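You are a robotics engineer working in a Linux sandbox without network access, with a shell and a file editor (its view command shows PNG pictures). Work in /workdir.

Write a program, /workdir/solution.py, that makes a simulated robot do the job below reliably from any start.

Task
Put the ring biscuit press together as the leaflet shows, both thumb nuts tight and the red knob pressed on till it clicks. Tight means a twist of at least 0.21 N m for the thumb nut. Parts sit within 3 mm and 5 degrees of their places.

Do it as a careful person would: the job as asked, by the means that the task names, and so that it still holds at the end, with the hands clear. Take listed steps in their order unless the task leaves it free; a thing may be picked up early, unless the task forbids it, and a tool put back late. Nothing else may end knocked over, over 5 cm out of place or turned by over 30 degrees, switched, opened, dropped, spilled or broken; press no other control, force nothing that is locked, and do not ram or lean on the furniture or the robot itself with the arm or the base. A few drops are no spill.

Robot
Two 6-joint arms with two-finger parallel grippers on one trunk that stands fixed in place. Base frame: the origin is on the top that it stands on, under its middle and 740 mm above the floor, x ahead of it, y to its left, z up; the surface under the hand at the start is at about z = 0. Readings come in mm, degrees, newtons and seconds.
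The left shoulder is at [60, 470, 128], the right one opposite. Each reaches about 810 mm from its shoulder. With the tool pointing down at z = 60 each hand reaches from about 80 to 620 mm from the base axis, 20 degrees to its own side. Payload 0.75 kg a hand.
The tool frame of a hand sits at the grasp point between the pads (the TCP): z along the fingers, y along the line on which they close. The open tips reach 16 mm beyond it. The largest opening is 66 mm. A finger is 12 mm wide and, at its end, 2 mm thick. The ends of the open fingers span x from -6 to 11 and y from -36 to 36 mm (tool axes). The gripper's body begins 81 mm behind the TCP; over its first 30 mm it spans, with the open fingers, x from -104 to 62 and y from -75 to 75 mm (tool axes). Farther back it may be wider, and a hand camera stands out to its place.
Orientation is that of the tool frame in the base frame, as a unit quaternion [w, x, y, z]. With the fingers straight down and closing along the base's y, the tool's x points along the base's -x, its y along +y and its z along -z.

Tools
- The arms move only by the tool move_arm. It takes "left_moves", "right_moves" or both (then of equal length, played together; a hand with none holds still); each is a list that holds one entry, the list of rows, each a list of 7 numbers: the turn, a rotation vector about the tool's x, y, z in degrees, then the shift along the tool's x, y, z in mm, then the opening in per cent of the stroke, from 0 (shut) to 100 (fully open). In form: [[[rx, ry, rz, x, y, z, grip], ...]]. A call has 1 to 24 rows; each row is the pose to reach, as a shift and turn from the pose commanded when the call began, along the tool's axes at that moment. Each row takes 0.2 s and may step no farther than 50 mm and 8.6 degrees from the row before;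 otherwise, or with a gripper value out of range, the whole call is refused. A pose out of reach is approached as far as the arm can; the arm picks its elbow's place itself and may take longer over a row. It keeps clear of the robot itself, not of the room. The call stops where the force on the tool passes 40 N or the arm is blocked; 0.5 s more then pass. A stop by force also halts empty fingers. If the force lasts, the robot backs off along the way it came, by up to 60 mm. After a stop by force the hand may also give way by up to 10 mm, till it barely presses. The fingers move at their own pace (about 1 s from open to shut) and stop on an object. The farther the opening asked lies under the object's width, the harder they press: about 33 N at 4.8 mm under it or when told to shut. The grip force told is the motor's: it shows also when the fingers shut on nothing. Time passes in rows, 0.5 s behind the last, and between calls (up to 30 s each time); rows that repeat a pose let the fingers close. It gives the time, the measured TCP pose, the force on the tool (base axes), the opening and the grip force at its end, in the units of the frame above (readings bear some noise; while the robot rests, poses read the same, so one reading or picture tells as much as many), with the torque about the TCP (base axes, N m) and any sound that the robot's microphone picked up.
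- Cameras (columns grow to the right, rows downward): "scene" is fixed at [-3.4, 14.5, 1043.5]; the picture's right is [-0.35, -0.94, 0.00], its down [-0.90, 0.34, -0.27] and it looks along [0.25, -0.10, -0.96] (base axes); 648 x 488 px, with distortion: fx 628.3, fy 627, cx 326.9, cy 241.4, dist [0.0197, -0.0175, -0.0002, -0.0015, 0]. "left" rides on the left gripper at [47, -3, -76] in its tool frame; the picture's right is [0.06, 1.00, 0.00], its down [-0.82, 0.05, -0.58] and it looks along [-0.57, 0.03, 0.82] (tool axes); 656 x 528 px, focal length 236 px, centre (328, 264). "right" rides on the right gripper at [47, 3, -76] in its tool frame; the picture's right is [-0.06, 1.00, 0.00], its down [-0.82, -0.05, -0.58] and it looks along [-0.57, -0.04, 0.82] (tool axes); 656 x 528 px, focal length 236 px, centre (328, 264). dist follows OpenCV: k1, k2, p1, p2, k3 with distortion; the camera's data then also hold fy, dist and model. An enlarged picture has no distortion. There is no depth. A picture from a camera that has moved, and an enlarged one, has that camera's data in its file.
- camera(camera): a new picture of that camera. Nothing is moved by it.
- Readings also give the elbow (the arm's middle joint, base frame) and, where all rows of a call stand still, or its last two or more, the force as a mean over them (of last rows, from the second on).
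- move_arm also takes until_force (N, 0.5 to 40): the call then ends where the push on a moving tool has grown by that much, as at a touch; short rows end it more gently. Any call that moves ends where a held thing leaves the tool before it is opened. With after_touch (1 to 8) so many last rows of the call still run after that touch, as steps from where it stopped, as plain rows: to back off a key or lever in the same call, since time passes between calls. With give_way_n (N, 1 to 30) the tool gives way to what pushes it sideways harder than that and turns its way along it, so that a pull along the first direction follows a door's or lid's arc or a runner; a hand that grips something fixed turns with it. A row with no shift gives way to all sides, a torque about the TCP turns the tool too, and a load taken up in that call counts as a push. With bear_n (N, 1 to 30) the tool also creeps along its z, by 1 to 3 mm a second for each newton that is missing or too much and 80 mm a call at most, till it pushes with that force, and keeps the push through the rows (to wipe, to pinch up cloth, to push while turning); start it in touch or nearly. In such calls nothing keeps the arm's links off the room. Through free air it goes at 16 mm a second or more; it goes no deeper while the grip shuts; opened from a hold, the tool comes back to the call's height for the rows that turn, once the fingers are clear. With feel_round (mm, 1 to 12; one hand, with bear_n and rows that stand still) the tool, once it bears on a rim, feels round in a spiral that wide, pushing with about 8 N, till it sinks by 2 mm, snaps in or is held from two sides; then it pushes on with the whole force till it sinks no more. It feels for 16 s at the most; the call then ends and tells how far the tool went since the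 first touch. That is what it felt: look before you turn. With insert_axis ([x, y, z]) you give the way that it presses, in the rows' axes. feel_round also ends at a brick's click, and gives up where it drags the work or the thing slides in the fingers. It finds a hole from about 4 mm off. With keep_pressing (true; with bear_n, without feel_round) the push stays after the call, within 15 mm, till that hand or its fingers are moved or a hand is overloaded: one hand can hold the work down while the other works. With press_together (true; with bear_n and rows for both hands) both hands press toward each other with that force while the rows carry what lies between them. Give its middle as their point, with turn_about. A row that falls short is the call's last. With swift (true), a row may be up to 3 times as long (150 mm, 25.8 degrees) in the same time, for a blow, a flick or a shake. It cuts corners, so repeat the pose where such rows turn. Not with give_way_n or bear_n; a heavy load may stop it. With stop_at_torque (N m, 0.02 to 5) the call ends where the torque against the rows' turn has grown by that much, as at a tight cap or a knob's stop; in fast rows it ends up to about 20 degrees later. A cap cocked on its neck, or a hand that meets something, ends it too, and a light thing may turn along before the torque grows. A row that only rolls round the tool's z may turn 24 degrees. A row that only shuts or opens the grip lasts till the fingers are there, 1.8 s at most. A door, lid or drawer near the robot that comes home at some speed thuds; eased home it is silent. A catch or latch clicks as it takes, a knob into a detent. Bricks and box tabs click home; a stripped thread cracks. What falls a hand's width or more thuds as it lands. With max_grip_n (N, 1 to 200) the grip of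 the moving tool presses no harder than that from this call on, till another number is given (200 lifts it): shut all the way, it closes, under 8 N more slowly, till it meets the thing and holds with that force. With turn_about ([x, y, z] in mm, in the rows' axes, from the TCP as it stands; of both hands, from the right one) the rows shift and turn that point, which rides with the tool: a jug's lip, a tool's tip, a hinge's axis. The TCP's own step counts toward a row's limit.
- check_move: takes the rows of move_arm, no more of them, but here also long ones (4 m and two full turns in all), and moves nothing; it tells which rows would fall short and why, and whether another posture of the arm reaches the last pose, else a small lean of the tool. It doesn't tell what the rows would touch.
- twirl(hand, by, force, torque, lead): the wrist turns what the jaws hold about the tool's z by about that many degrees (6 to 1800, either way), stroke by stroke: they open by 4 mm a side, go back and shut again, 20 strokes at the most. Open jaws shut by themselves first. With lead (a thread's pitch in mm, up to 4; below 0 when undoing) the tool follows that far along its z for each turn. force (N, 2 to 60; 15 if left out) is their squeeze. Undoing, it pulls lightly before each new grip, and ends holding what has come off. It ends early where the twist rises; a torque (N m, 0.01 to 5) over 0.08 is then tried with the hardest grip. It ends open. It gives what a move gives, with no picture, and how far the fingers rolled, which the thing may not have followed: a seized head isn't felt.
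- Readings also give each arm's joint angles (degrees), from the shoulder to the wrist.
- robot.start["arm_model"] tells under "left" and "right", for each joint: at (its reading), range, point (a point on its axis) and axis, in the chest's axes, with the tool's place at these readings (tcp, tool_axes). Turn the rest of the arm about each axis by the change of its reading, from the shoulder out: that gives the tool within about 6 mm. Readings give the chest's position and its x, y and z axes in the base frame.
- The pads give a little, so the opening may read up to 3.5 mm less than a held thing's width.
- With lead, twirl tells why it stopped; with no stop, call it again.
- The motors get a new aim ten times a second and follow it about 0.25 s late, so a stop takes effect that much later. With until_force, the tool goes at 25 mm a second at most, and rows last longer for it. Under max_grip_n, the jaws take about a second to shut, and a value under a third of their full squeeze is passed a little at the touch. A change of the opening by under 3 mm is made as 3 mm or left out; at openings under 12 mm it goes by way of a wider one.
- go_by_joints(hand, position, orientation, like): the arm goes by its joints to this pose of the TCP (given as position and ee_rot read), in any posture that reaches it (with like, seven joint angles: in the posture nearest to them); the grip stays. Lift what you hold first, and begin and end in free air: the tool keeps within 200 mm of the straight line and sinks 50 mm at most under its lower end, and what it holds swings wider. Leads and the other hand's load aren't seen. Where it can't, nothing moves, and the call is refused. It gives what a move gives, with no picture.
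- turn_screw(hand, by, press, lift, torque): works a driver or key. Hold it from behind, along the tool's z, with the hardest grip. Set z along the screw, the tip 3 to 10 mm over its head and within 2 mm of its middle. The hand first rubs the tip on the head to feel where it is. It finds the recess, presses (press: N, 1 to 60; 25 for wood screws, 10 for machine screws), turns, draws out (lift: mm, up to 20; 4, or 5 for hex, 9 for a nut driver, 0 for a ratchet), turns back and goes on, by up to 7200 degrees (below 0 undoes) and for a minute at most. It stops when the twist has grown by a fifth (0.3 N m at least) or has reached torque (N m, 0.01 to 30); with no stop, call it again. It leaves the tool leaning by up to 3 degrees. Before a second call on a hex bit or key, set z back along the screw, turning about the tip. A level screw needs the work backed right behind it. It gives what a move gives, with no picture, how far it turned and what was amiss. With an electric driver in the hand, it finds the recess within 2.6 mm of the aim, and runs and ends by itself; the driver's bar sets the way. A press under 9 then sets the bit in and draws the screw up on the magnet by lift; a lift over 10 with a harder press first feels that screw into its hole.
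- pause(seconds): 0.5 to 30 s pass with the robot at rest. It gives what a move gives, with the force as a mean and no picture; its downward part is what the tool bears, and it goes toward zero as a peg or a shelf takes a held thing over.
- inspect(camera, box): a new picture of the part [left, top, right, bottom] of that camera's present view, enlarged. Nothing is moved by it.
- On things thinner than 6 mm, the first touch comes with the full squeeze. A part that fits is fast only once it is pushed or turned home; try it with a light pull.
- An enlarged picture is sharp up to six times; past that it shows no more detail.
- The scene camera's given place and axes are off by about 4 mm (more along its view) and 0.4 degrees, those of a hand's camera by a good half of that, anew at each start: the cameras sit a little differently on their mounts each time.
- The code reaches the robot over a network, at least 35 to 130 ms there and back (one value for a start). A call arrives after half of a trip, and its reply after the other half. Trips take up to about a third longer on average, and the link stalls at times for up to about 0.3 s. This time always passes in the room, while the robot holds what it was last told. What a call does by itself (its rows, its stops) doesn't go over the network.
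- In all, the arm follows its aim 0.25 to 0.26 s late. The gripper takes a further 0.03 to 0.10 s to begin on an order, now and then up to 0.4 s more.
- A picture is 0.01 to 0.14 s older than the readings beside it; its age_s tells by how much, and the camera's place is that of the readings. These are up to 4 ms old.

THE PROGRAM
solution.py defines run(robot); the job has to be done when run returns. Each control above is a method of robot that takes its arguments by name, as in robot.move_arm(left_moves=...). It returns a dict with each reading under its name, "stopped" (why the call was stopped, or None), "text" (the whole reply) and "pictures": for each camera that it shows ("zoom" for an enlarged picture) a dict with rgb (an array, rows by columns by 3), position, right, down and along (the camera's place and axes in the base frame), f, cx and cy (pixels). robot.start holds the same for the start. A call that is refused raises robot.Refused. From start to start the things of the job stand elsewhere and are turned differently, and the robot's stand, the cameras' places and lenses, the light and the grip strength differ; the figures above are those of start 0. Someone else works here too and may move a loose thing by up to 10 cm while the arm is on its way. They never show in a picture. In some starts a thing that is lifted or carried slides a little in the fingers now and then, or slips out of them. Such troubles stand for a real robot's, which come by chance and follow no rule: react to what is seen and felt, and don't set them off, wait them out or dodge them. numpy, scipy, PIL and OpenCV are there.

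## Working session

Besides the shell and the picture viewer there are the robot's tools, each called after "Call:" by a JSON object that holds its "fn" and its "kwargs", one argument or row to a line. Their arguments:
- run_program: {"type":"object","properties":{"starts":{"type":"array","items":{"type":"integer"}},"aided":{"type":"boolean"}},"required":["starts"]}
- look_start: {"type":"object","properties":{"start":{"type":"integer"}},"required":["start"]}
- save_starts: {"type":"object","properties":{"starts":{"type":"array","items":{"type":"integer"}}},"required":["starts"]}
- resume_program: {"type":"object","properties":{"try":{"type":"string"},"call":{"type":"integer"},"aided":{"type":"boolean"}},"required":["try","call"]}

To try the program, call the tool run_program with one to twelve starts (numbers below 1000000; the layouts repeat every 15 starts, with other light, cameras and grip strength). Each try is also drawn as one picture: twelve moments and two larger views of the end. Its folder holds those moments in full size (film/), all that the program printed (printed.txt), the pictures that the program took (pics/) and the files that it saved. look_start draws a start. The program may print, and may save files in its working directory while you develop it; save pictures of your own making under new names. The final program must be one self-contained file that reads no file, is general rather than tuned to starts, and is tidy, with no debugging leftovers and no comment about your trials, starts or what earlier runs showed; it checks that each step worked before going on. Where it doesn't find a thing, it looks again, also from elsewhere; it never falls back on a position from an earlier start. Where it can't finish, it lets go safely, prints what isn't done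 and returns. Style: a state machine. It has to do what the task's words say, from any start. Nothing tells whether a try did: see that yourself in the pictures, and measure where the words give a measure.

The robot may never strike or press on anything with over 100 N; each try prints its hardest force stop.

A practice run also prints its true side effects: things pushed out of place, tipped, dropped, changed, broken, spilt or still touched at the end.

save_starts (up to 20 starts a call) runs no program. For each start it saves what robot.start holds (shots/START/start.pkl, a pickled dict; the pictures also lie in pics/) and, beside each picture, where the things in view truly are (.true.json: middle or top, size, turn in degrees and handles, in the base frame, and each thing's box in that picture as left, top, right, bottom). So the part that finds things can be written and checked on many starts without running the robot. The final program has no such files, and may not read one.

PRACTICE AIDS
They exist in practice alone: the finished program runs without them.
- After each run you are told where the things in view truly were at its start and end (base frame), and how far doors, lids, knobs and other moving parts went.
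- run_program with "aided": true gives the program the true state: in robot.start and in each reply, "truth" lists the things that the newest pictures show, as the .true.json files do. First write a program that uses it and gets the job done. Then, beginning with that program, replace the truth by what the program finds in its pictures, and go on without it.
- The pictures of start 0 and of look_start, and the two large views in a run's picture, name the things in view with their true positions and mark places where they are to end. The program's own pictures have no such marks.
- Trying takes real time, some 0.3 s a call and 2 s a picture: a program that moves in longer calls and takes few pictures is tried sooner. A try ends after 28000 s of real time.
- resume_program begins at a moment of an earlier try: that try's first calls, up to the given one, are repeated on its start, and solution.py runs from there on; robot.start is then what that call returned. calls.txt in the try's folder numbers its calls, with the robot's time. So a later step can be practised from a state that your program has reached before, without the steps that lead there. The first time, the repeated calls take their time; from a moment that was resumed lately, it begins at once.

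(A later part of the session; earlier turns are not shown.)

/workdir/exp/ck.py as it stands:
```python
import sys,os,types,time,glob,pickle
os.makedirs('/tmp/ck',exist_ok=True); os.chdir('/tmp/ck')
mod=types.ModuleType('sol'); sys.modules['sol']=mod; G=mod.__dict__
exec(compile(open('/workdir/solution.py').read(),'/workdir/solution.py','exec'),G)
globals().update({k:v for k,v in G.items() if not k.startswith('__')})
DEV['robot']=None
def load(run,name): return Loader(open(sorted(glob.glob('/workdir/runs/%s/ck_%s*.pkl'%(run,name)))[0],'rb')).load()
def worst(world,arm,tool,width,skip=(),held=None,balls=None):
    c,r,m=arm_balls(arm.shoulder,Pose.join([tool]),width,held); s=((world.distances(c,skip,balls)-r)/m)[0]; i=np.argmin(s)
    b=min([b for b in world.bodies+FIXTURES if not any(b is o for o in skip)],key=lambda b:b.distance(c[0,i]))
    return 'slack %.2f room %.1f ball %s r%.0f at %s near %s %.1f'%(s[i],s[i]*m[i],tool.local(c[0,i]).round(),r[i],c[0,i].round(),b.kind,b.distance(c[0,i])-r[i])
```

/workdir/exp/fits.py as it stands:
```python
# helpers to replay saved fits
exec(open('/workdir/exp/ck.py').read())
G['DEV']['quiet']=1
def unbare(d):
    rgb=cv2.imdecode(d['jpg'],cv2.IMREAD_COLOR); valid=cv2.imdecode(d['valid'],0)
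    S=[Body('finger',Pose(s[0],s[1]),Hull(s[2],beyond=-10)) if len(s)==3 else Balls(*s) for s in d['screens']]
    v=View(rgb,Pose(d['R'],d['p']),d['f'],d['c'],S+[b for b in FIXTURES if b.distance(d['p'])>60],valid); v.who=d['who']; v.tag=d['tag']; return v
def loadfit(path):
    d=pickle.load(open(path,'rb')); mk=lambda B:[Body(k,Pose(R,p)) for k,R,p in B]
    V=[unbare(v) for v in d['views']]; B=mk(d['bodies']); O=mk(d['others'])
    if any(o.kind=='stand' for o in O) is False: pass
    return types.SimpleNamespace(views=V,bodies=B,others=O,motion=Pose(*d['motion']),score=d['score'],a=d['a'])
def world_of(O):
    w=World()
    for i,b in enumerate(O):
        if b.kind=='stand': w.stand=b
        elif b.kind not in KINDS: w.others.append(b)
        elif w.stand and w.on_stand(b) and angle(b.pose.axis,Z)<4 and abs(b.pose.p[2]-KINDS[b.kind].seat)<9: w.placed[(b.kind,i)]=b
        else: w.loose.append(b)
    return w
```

```bash
cd /workdir; ls; ls runs | tail -30; free -m; wc -l solution.py; cat exp/t_stock.py
```

```text
__pycache__
build.sh
exp
lg.sh
mont.py
pics
runs
shots
solution.py
src
src_v1
start0
sub.py
view
worlds
worlds2
worlds_det
024_start61
024_start62
024_start63
024_start64
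024_start68
024_start70
024_start73
025_start65
025_start66
025_start67
025_start69
025_start71
025_start72
025_start74
025_start75
026_start71
027_start71
028_start72
029_start76
029_start77
029_start78
029_start79
029_start80
029_start81
029_start82
029_start83
029_start84
029_start85
029_start86
029_start87
               total        used        free      shared  buff/cache   available
Mem:            3984         371        2969          13         883        3613
Swap:              0           0           0
2437 solution.py
# first survey of saved runs -> worlds2/, compared with truth
exec(open('/workdir/exp/fits.py').read())
import json,re
os.makedirs('/workdir/worlds2',exist_ok=True)
def truths(n):
    t=sum([(lambda t:t['things'] if isinstance(t,dict) else t)(json.load(open(f))) for f in glob.glob(f'/workdir/shots/{n%15}/pics/*.true.json')],[])
    return [x for x in t if x['name'] in NAMES]
def views(r):
    fs=sorted(glob.glob(r+'/stock_*.pkl'))[:3]
    return [unbare(pickle.load(open(f,'rb'))) for f in fs]
if __name__=='__main__':
  for r in sys.argv[1:]:
    r=glob.glob('/workdir/runs/0*_start'+r)[-1] if '_' not in r else '/workdir/runs/'+r
    n=int(r.split('start')[1]); V=views(r); T=truths(n); t0=time.process_time()
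    if len(V)<3: continue
    w=World(); f=find(V[:1],'stand',w); w.stand=f.grounded(w)
    j=Job.__new__(Job); j.world=w; G['_take_stock'](j,V)
    ts=[x for x in T if 'stand' in x['name']]; off=flat(w.stand.middle-ts[0]['centre']) if ts else 0*Z
    out=[]
    for b in w.bodies[0:]:
        if b.kind=='stand': continue
        t=min([x for x in T if NAMES[x['name']]==b.kind],key=lambda t:norm(t['centre']-b.middle),default=None)
        if t is None: out.append(describe(b)+' ?'); continue
        e=norm(b.middle-off-t['centre']); tl,tt=angle(b.pose.axis,Z),t.get('tilt',0)
        if b.kind in KINDS and KINDS[b.kind].reversible: tl,tt=min(tl,180-tl),min(tt,180-tt)
        if e>11 or abs(tl-tt)>12 or b.kind=='leaflet': out.append('%s e%.0f t%.0f/%.0f'%(b.kind,e,tl,tt))
    print(n,n%15,'%.0fs'%(time.process_time()-t0),out,'missing',[k for k,_ in STOCK if j.missing(k)],flush=True)
    pickle.dump([(b.kind,b.pose.R,b.pose.p) for b in w.bodies],open('/workdir/worlds2/%s.pkl'%os.path.basename(r),'wb'))
```

```bash
cd /workdir; for d in runs/029_*; do echo $d; ls $d | head -20 | tr '\n' ' '; echo; done; cat runs/029_start83/calls.txt | cut -c1-200
```

```text
runs/029_start76
calls.txt film film.png pics printed.txt solution.py 
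runs/029_start77
calls.txt film film.png pics printed.txt solution.py 
runs/029_start78
calls.txt film film.png pics printed.txt solution.py 
runs/029_start79
pics printed.txt solution.py 
runs/029_start80
pics printed.txt solution.py 
runs/029_start81
pics printed.txt solution.py 
runs/029_start82
pics printed.txt solution.py 
runs/029_start83
calls.txt film film.png pics printed.txt solution.py 
runs/029_start84
pics printed.txt solution.py 
runs/029_start85
pics printed.txt solution.py 
runs/029_start86
pics printed.txt solution.py 
runs/029_start87
calls.txt film film.png pics printed.txt solution.py 
1 2.6 s move_arm
2 3.8 s move_arm
3 8.7 s move_arm
4 13.8 s move_arm
5 13.8 s inspect
6 13.9 s inspect
7 13.9 s inspect
8 14.0 s inspect
9 14.1 s inspect
10 14.2 s inspect
11 14.2 s inspect
12 14.3 s inspect
13 14.4 s inspect
14 14.9 s inspect
15 15.0 s inspect
16 15.0 s inspect
17 15.1 s inspect
18 15.3 s inspect
19 15.4 s inspect
20 15.5 s inspect
21 15.6 s inspect
```

```bash
cd /workdir; for d in runs/029_*; do echo $d $(ls $d/pics | wc -l) $(wc -c < $d/printed.txt) $(ls -lt --time-style=full-iso $d/pics | sed -n 2p | awk '{print $7}'); done; ls runs/029_start83/pics | head -50; cat runs/029_start76/printed.txt; sed -n 1,60p exp/fits.py
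```

```text
runs/029_start76 262 262 00:00:00.000000000
runs/029_start77 230 123 00:00:00.000000000
runs/029_start78 224 123 00:00:00.000000000
runs/029_start79 40 0 00:00:00.000000000
runs/029_start80 34 0 00:00:00.000000000
runs/029_start81 40 0 00:00:00.000000000
runs/029_start82 40 0 00:00:00.000000000
runs/029_start83 40 0 00:00:00.000000000
runs/029_start84 40 0 00:00:00.000000000
runs/029_start85 34 0 00:00:00.000000000
runs/029_start86 40 0 00:00:00.000000000
runs/029_start87 226 123 00:00:00.000000000
000_left.json
000_left.png
000_right.json
000_right.png
000_scene.json
000_scene.png
007_zoom.json
007_zoom.png
008_zoom.json
008_zoom.png
009_zoom.json
009_zoom.png
010_zoom.json
010_zoom.png
011_zoom.json
011_zoom.png
012_zoom.json
012_zoom.png
013_zoom.json
013_zoom.png
014_zoom.json
014_zoom.png
015_zoom.json
015_zoom.png
016_zoom.json
016_zoom.png
017_zoom.json
017_zoom.png
018_zoom.json
018_zoom.png
019_zoom.json
019_zoom.png
020_zoom.json
020_zoom.png
021_zoom.json
021_zoom.png
022_zoom.json
022_zoom.png
023_zoom.json
023_zoom.png
Trouble at the yoke: the left arm: stopped in row 19 (left hand): the held thing left the tool; the commanded pose is now the measured one
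A nut is tight: the twist was read as 0.37 N m.
A nut is tight: the twist was read as 0.40 N m.
The press is put together.
# helpers to replay saved fits
exec(open('/workdir/exp/ck.py').read())
G['DEV']['quiet']=1
def unbare(d):
    rgb=cv2.imdecode(d['jpg'],cv2.IMREAD_COLOR); valid=cv2.imdecode(d['valid'],0)
    S=[Body('finger',Pose(s[0],s[1]),Hull(s[2],beyond=-10)) if len(s)==3 else Balls(*s) for s in d['screens']]
    v=View(rgb,Pose(d['R'],d['p']),d['f'],d['c'],S+[b for b in FIXTURES if b.distance(d['p'])>60],valid); v.who=d['who']; v.tag=d['tag']; return v
def loadfit(path):
    d=pickle.load(open(path,'rb')); mk=lambda B:[Body(k,Pose(R,p)) for k,R,p in B]
    V=[unbare(v) for v in d['views']]; B=mk(d['bodies']); O=mk(d['others'])
    if any(o.kind=='stand' for o in O) is False: pass
    return types.SimpleNamespace(views=V,bodies=B,others=O,motion=Pose(*d['motion']),score=d['score'],a=d['a'])
def world_of(O):
    w=World()
    for i,b in enumerate(O):
        if b.kind=='stand': w.stand=b
        elif b.kind not in KINDS: w.others.append(b)
        elif w.stand and w.on_stand(b) and angle(b.pose.axis,Z)<4 and abs(b.pose.p[2]-KINDS[b.kind].seat)<9: w.placed[(b.kind,i)]=b
        else: w.loose.append(b)
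    return w
```

```bash
cd /workdir; sed -n 1,420p solution.py
```

```text
"""Put the ring biscuit press together.

Every thing is known by its shape and colour and is found by fitting its edges in the pictures. The stand is the
common reference: each picture of it from a hand tells where that hand truly is. The state machine, Job, is at the end.
Lengths are in mm and angles in degrees.
"""
from collections import Counter
from contextlib import suppress
from functools import cached_property, lru_cache, partial
from itertools import islice, product

import cv2
import numpy as np
from scipy.spatial import ConvexHull
from scipy.spatial.transform import Rotation

X, Y, Z = np.eye(3)
TURNS = np.arange(0, 360, 15.0)
SKEW = np.array([np.cross(np.eye(3), axis).ravel() for axis in (X, Y, Z)])


# ---------------------------------------------------------------- geometry

def unit(v):
    v = np.asarray(v, float)
    return v / np.maximum(norm(v), 1e-12)[..., None]


def norm(v):
    return np.sqrt(np.einsum('...i,...i', v, v))


def rot(vector):
    """Rotation matrix of a rotation vector in degrees; a stack of vectors gives a stack of matrices."""
    vector = np.radians(np.asarray(vector, float))
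    if vector.ndim == 1:
        return cv2.Rodrigues(vector)[0]
    turn = norm(vector)[:, None, None] + 1e-12
    skew = (vector @ SKEW).reshape(-1, 3, 3) / turn
    return np.eye(3) + np.sin(turn) * skew + (1 - np.cos(turn)) * skew @ skew


def about(axis, degrees):
    return rot(np.multiply.outer(degrees, axis))


def rotvec(R):
    return np.degrees(Rotation.from_matrix(R).as_rotvec())


def angle(a, b):
    return np.degrees(np.arccos(np.clip(np.sum(unit(a) * unit(b), -1), -1, 1)))


def swing(a, b):
    """The smallest rotation that takes direction a to direction b."""
    axis = np.cross(unit(a), unit(b))
    if norm(axis) < 1e-9:
        axis = np.cross(a, X if abs(unit(a)[0]) < 0.9 else Y)
    return about(unit(axis), angle(a, b))


def heading(v):
    return np.degrees(np.arctan2(v[..., 1], v[..., 0]))


def level(azimuth):
    turn = np.radians(azimuth)
    return np.stack([np.cos(turn), np.sin(turn), 0 * turn], -1)


def flat(v):
    return v * np.array([1, 1, 0])


def ramp(values, low, high):
    return np.clip((values - low) / (high - low), 0, 1)


def box(xs, ys, zs):
    return np.array(list(product(xs, ys, zs)), float)


def apply(R, v):
    return (R @ v[..., None])[..., 0]


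class Pose:
    """A rigid transform, or a stack of them; p is in mm."""

    def __init__(self, R=np.eye(3), p=(0, 0, 0)):
        self.R, self.p = np.asarray(R, float), np.asarray(p, float)
        if self.R.shape[:-2] != self.p.shape[:-1]:
            count = np.broadcast_shapes(self.R.shape[:-2], self.p.shape[:-1])
            self.R, self.p = np.broadcast_to(self.R, count + (3, 3)), np.broadcast_to(self.p, count + (3,))

    @staticmethod
    def join(poses):
        return Pose(np.concatenate([pose.R.reshape(-1, 3, 3) for pose in poses]),
                    np.concatenate([pose.p.reshape(-1, 3) for pose in poses]))

    def __getitem__(self, index):
        return Pose(self.R[index], self.p[index])

    def __len__(self):
        return len(self.p)

    def __matmul__(self, other):
        return Pose(self.R @ other.R, apply(self.R, other.p) + self.p)

    def __call__(self, points):
        origin = self.p if self.p.ndim == 1 or np.ndim(points) == 1 else self.p[:, None]
        return np.asarray(points, float) @ np.swapaxes(self.R, -1, -2) + origin

    def local(self, points):
        return (np.asarray(points, float) - self.p) @ self.R

    def inv(self):
        back = np.swapaxes(self.R, -1, -2)
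        return Pose(back, -apply(back, self.p))

    def shifted(self, shift):
        return Pose(self.R, self.p + shift)

    def turned(self, R, pivot):
        return Pose(R @ self.R, apply(R, self.p - pivot) + pivot)

    def toward(self, other, share):
        return Pose(about(rotvec(other.R @ self.R.T), share) @ self.R,
                    self.p + np.multiply.outer(share, other.p - self.p))

    def gap(self, other):
        """Distance (mm) and turn (degrees) to another pose."""
        return norm(other.p - self.p), norm(rotvec(other.R @ np.swapaxes(self.R, -1, -2)))

    @property
    def axis(self):
        return self.R[..., 2]


# ---------------------------------------------------------------- shapes

def slab(start, step, low, high):
    """Where rays start + t * step lie between two bounds, as an interval of t."""
    step = np.where(np.abs(step) < 1e-9, 1e-9, step)
    a, b = (low - start) / step, (high - start) / step
    return np.minimum(a, b), np.maximum(a, b)


def disc(start, step, centre, radius):
    """Where rays lie within a circle of the xy plane, as an interval of t."""
    ox, oy = start[:, 0] - centre[0], start[:, 1] - centre[1]
    a = step[:, 0] ** 2 + step[:, 1] ** 2 + 1e-12
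    b = (ox * step[:, 0] + oy * step[:, 1]) / a
    square = b * b - (ox * ox + oy * oy - radius * radius) / a
    root = np.sqrt(np.maximum(square, 0))
    return np.where(square > 0, -b - root, np.inf), np.where(square > 0, -b + root, -np.inf)


def line_points(a, b, out, spacing):
    count = max(int(norm(b - a) / spacing), 1)
    points = a + np.outer((np.arange(count) + 0.5) / count, b - a)
    return points, np.tile(unit(b - a), (count, 1)), np.tile(out, (count, 1))


class Solid:
    """An upright prism: a disc (size is its radius) or a rectangle (size: half sides), with round holes."""

    def __init__(self, size, low, high, centre=(0, 0), holes=()):
        self.size, self.low, self.high = size, low, high
        self.centre, self.holes = np.array(centre, float), holes
        self.round = np.isscalar(size)

    def rims(self, spare):
        """Points round both ends, so much outside."""
        ring = level(np.arange(16) * 22.5)[:, :2] if self.round else np.array([(1, 1), (1, -1), (-1, -1), (-1, 1)])
        return np.array([(*(self.centre + (self.size + spare) * way), z) for way in ring
                         for z in (self.low - spare, self.high + spare)])

    def blocks(self, start, step):
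        near, far = slab(start[:, 2], step[:, 2], self.low, self.high)
        spans = [disc(start, step, self.centre, self.size)] if self.round else [
            slab(start[:, i] - self.centre[i], step[:, i], -self.size[i], self.size[i]) for i in (0, 1)]
        for a, b in spans + [(0.0, 1.0)]:
            near, far = np.maximum(near, a), np.minimum(far, b)
        hit = near < far
        for centre, radius in self.holes:
            a, b = disc(start, step, centre, radius)
            hit &= ~((a <= near) & (b >= far))
        return hit

    def distance(self, points):
        """Signed distance of points."""
        aside = points[..., :2] - self.centre
        up = np.maximum(self.low - points[..., 2], points[..., 2] - self.high)
        if self.round:
            sides = [np.hypot(aside[..., 0], aside[..., 1]) - self.size, up]
        else:
            sides = [np.abs(aside[..., 0]) - self.size[0], np.abs(aside[..., 1]) - self.size[1], up]
        for centre, radius in self.holes:
            sides[0] = np.maximum(sides[0], radius - norm(points[..., :2] - centre))
        return np.sqrt(sum(np.maximum(s, 0) ** 2 for s in sides)) + np.minimum(np.maximum.reduce(sides), 0)


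class Shape:
    """The solids of a thing and the edges that it shows in a picture."""

    def __init__(self):
        self.solids, self.rings, self.walls, self.lines, self.fillets = [], [], [], [], []
        self.low, self.high = np.full(3, np.inf), np.full(3, -np.inf)

    def add(self, solid):
        self.solids.append(solid)
        self.low = np.minimum(self.low, [*(solid.centre - solid.size), solid.low])
        self.high = np.maximum(self.high, [*(solid.centre + solid.size), solid.high])

    def turned(self, profile, centre=(0, 0), smooth=()):
        """Add a turned body. The (radius, z) profile runs out along the bottom, up the outside and back in.
        The corners listed in smooth show only where they are the outline."""
        points = np.array(profile, float)
        for i, point in enumerate(points):
            before, after = points[i - 1], points[(i + 1) % len(points)]
            normals = [unit([d[1], -d[0]]) for d in (point - before, after - point)]
            if point[0] > 0:
                self.rings.append((centre, point, normals, i in smooth))
            if normals[1][0] > 0.05:
                self.walls.append((centre, point, after, normals[1]))
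        heights = np.unique(points[:, 1])
        for low, high in zip(heights, heights[1:]):
            radii = sorted(min(np.interp([low, high], *np.array(sorted([a[::-1], b[::-1]], key=tuple)).T))
                           for a, b in zip(points, np.roll(points, -1, 0))
                           if min(a[1], b[1]) <= low and max(a[1], b[1]) >= high)
            holes = [(centre, radii[0])] if radii[0] > 0 else []
            self.add(Solid(radii[-1], low, high, centre, holes))
        return self

    def plate(self, length, width, height, holes=(), fillet=0.0, feet=0.0):
        """Add a plate that stands on z = 0; holes are (x, radius) along its middle line."""
        half, middle = np.array([length, width, height - feet]) / 2, Z * (height + feet) / 2
        for along in range(3):
            i, j = [k for k in range(3) if k != along]
            for a, b in ((1, 1), (1, -1), (-1, 1), (-1, -1)):
                first, second, reach = np.eye(3)[i] * a, np.eye(3)[j] * b, np.eye(3)[along] * (half - fillet)
                at = middle + (first + second) * (half - fillet)
                (self.fillets if fillet else self.lines).append((at - reach, at + reach, first, second, fillet))
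        for x, radius in holes:
            for z, face in ((0, -1), (height, 1)):
                self.rings.append(((x, 0), np.array([radius, z]), [np.array([-1, 0]), np.array([0, face])], False))
        shave = 0.3 * fillet
        self.add(Solid(half[:2] - shave, 0, height - shave, holes=[((x, 0), r) for x, r in holes]))
        return self

    def edges(self, eye, spacing):
        """Points on the edges that face an eye, with their tangents and the directions out of the solid."""
        found = []
        for centre, (radius, z), normals, smooth in self.rings:
            count = max(int(2 * np.pi * radius / spacing), 10)
            turn = (np.arange(count) + 0.5) * 2 * np.pi / count
            radial = np.stack([np.cos(turn), np.sin(turn), 0 * turn], 1)
            points = radial * radius + [centre[0], centre[1], z]
            faces = [radial * n[0] + Z * n[1] for n in normals]
            front = [np.sum(face * (eye - points), 1) > 0 for face in faces]
            keep = front[0] ^ front[1] if smooth else front[0] | front[1]
            tangents = np.stack([-radial[:, 1], radial[:, 0], 0 * turn], 1)
            found.append((points[keep], tangents[keep], unit(faces[0] + faces[1])[keep]))
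        for centre, a, b, normal in self.walls:
            to_eye = eye - [centre[0], centre[1], a[1]]
            cosine = (a[0] - to_eye[2] * normal[1] / normal[0]) / max(np.hypot(*to_eye[:2]), 1e-6)
            if abs(cosine) < 1:
                for side in (1, -1):
                    radial = level(heading(to_eye) + side * np.degrees(np.arccos(cosine)))
                    ends = [radial * r + [centre[0], centre[1], z] for r, z in (a, b)]
                    found.append(line_points(*ends, radial * normal[0] + Z * normal[1], spacing))
        for a, b, first, second, _ in self.lines:
            if max(first @ (eye - a), second @ (eye - a)) > 0:
                found.append(line_points(a, b, unit(first + second), spacing))
        for a, b, first, second, radius in self.fillets:
            u, v = first @ (eye - a), second @ (eye - a)
            if u * v < 0:
                out = unit(first * abs(v) + second * abs(u))
                found.append(line_points(a + radius * out, b + radius * out, out, spacing))
        return [np.concatenate(part) for part in zip(*found)]

    def blocks(self, start, step):
        return np.logical_or.reduce([solid.blocks(start, step) for solid in self.solids])

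    def distance(self, points):
        return np.minimum.reduce([solid.distance(points) for solid in self.solids])


class Hull:
    """A convex shape. Of its outline, only what lies beyond a given z is taken for an edge."""

    def __init__(self, corners, beyond=-np.inf):
        self.hull, self.beyond = ConvexHull(corners), beyond
        self.planes = self.hull.equations
        self.low, self.high = self.hull.min_bound, self.hull.max_bound

    def edges(self, eye, spacing):
        front = self.planes[:, :3] @ eye + self.planes[:, 3] > 0
        found = []
        for face in np.flatnonzero(front):
            for k, beside in enumerate(self.hull.neighbors[face]):
                if not front[beside]:
                    a, b = self.hull.points[np.delete(self.hull.simplices[face], k)]
                    found.append(line_points(a, b, unit(self.planes[face, :3] + self.planes[beside, :3]), spacing))
        points, tangents, outs = [np.concatenate(part) for part in zip(*found or [np.zeros((3, 0, 3))])]
        keep = points[:, 2] > self.beyond
        return points[keep], tangents[keep], outs[keep]

    def blocks(self, start, step):
        height, rate = start @ self.planes[:, :3].T + self.planes[:, 3], step @ self.planes[:, :3].T
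        crossing = -height / np.where(np.abs(rate) < 1e-9, 1e-9, rate)
        near, far = np.where(rate < 0, crossing, 0).max(1), np.where(rate >= 0, crossing, 1).min(1)
        return np.maximum(near, 0) < np.minimum(far, 1)

    def distance(self, points):
        return (points @ self.planes[:, :3].T + self.planes[:, 3]).max(-1)


class Body:
    """A shape at a pose."""

    def __init__(self, kind, pose, shape=None):
        self.kind, self.pose, self.shape = kind, pose, shape or SHAPES[kind]
        self.centre = (self.shape.low + self.shape.high) / 2
        self.radius = norm(self.shape.high - self.centre)

    def at(self, pose):
        return Body(self.kind, pose, self.shape)

    def moved(self, motion):
        return self.at(motion @ self.pose)

    def blocks(self, points, eye):
        """Which points the body hides from an eye."""
        rays, to_middle = eye - points, self.middle - points
        along = np.clip(np.sum(rays * to_middle, 1) / np.sum(rays * rays, 1), 0, 1)
        hidden = norm(to_middle - rays * along[:, None]) < self.radius
        if hidden.any():
            hidden[hidden] = self.shape.blocks(self.pose.local(points[hidden]), rays[hidden] @ self.pose.R)
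        return hidden

    def distance(self, points):
        return self.shape.distance(self.pose.local(points))

    @property
    def middle(self):
        return self.pose(self.centre)


# ---------------------------------------------------------------- the press and its parts (mm)

POST_X, POST_TOP, PITCH = 62.0, 200.0, 1.25


def stand_shape():
    shape = Shape().plate(190, 110, 19, fillet=3.5, feet=2.6).turned([(27.3, 19), (33, 19), (33, 22.8), (27.3, 22.8)])
    for x in (-POST_X, POST_X):
        shape.turned([(0, 19), (9, 19), (9, 75), (5, 75), (5, 181.5), (3.9, 181.5), (3.9, 197.5), (2.9, POST_TOP),
                      (0, POST_TOP)], (x, 0), smooth=(5, 6))
    return shape


SHAPES = {
    'stand': stand_shape(),
    'dish': Shape().turned([(0, 0), (25, 0), (25, 18), (22, 18), (22, 3), (0, 3)]),
    'yoke': Shape().plate(156, 58, 10, [(-POST_X, 5.5), (0, 24), (POST_X, 5.5)]),
    'cup': Shape().turned([(15.5, 0), (23.5, 0), (23.5, 14), (28, 14), (28, 23), (21.7, 23), (20.6, 21.5),
                           (20.6, 3.5), (15.5, 3.5)]),
    'die': Shape().turned([(16.6, 0), (20, 0), (20, 4.4), (16.6, 4.4)])
                  .turned([(0, 0), (5.8, 0), (5.8, 30), (0, 30)]),
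    'barrel': Shape().turned([(18.2, 0), (20, 0), (20, 88), (18.2, 88)]),
    'plunger': Shape().turned([(0, 0), (17.2, 0), (17.2, 15), (5, 15), (5, 127), (3.8, 128), (0, 128)]),
    'sleeve': Shape().turned([(5.5, 0), (9, 0), (9, 85), (5.5, 85)]),
    'bridge': Shape().plate(156, 30, 12, [(-POST_X, 5.5), (0, 6), (POST_X, 5.5)]),
    'nut': Shape().turned([(4.2, 1), (5.2, 0), (7.8, 0), (7.8, 5.7), (13.9, 5.7), (13.9, 16), (4.2, 16)]),
    'knob': Shape().turned([(5.7, 0), (14, 0), (14, 13.5), (21, 15.5), (21, 24.3), (17.5, 28), (10, 31.3), (0, 32),
                            (0, 12), (5.7, 12)], smooth=(5, 6)),
    'peg': Shape().turned([(0, 0), (5, 0), (5, 22), (0, 22)]),
    'board': Shape().plate(220, 220, 8, fillet=1.5),
    'leaflet': Hull(np.array([(x, y, z) for x, z in ((-96, 0), (57, 265), (96, 0)) for y in (-210, 210)])),
}


class Kind:
    """How a part is handled. seat: the height of its bottom when it is put in place. width: what the fingers span.
    holds: heights of the pads on it, or for a plate places along it, best first. gates: heights over the seat
    where it has to find a hole or a post. lean: the range of the tool's tilt from its axis when it is put in place.
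    rests: tilts at which it may be put down. fall: how far it may drop down the posts by itself.
    slide: the room that is left under it while it is carried, since it may slide in the fingers.
    mirror: the height about which it looks much the same both ways up, though it has a right one."""

    def __init__(self, seat, width, holds, gates, lean=(0, 100), rests=(0,), fall=0.0, slide=0.0, mirror=None,
                 reversible=False, plate=False):
        self.seat, self.width, self.holds, self.gates, self.lean = seat, width, holds, gates, lean
        self.rests, self.fall, self.slide, self.mirror = rests, fall, slide, mirror
        self.reversible, self.plate = reversible, plate


KINDS = {
    'dish': Kind(19, 50, (14, 17, 9), (4,), rests=(0, 90), mirror=9),
    'yoke': Kind(75, 58, (0, -8, 8, -16, 16), (125, 107), (-45, 45), fall=70, reversible=True, plate=True),
    'cup': Kind(71, 56, (24.5, 26, 19), (14,), rests=(0, 72)),
    'die': Kind(74.5, 11.6, (27, 24), (19.5,), rests=(0, 61)),
    'barrel': Kind(79, 40, (66, 55, 44, 76), (25, 15), rests=(0, 90), slide=20, reversible=True),
    'plunger': Kind(104.5, 10, (85, 100, 75), (62.5,), rests=(0, 96), slide=20),
    'sleeve': Kind(85, 18, (68, 55, 43), (115, 97), rests=(0, 90), slide=20, reversible=True),
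    'bridge': Kind(170, 30, (0, -8, 8), (62.5, 30, 12), (-45, 45), reversible=True, plate=True),
    'nut': Kind(189, 27.6, (12, 14, 10, 6), (11,), (0, 70), rests=(0, 90), mirror=10.85),
    'knob': Kind(222, 42, (21, 19), (10.5,), (0, 120), rests=(0, 95)),
}
NUT_TRAVEL = 7.0
LEAFLET_ORDER = [('dish', 0), ('yoke', 0), ('cup', 0), ('die', 0), ('barrel', 0), ('plunger', 0), ('sleeve', -1),
                 ('sleeve', 1), ('bridge', 0), ('nut', -1), ('nut', 1), ('knob', 0)]


# ---------------------------------------------------------------- pictures and edge fitting

EDGE, BINS = 0.09, 8
```

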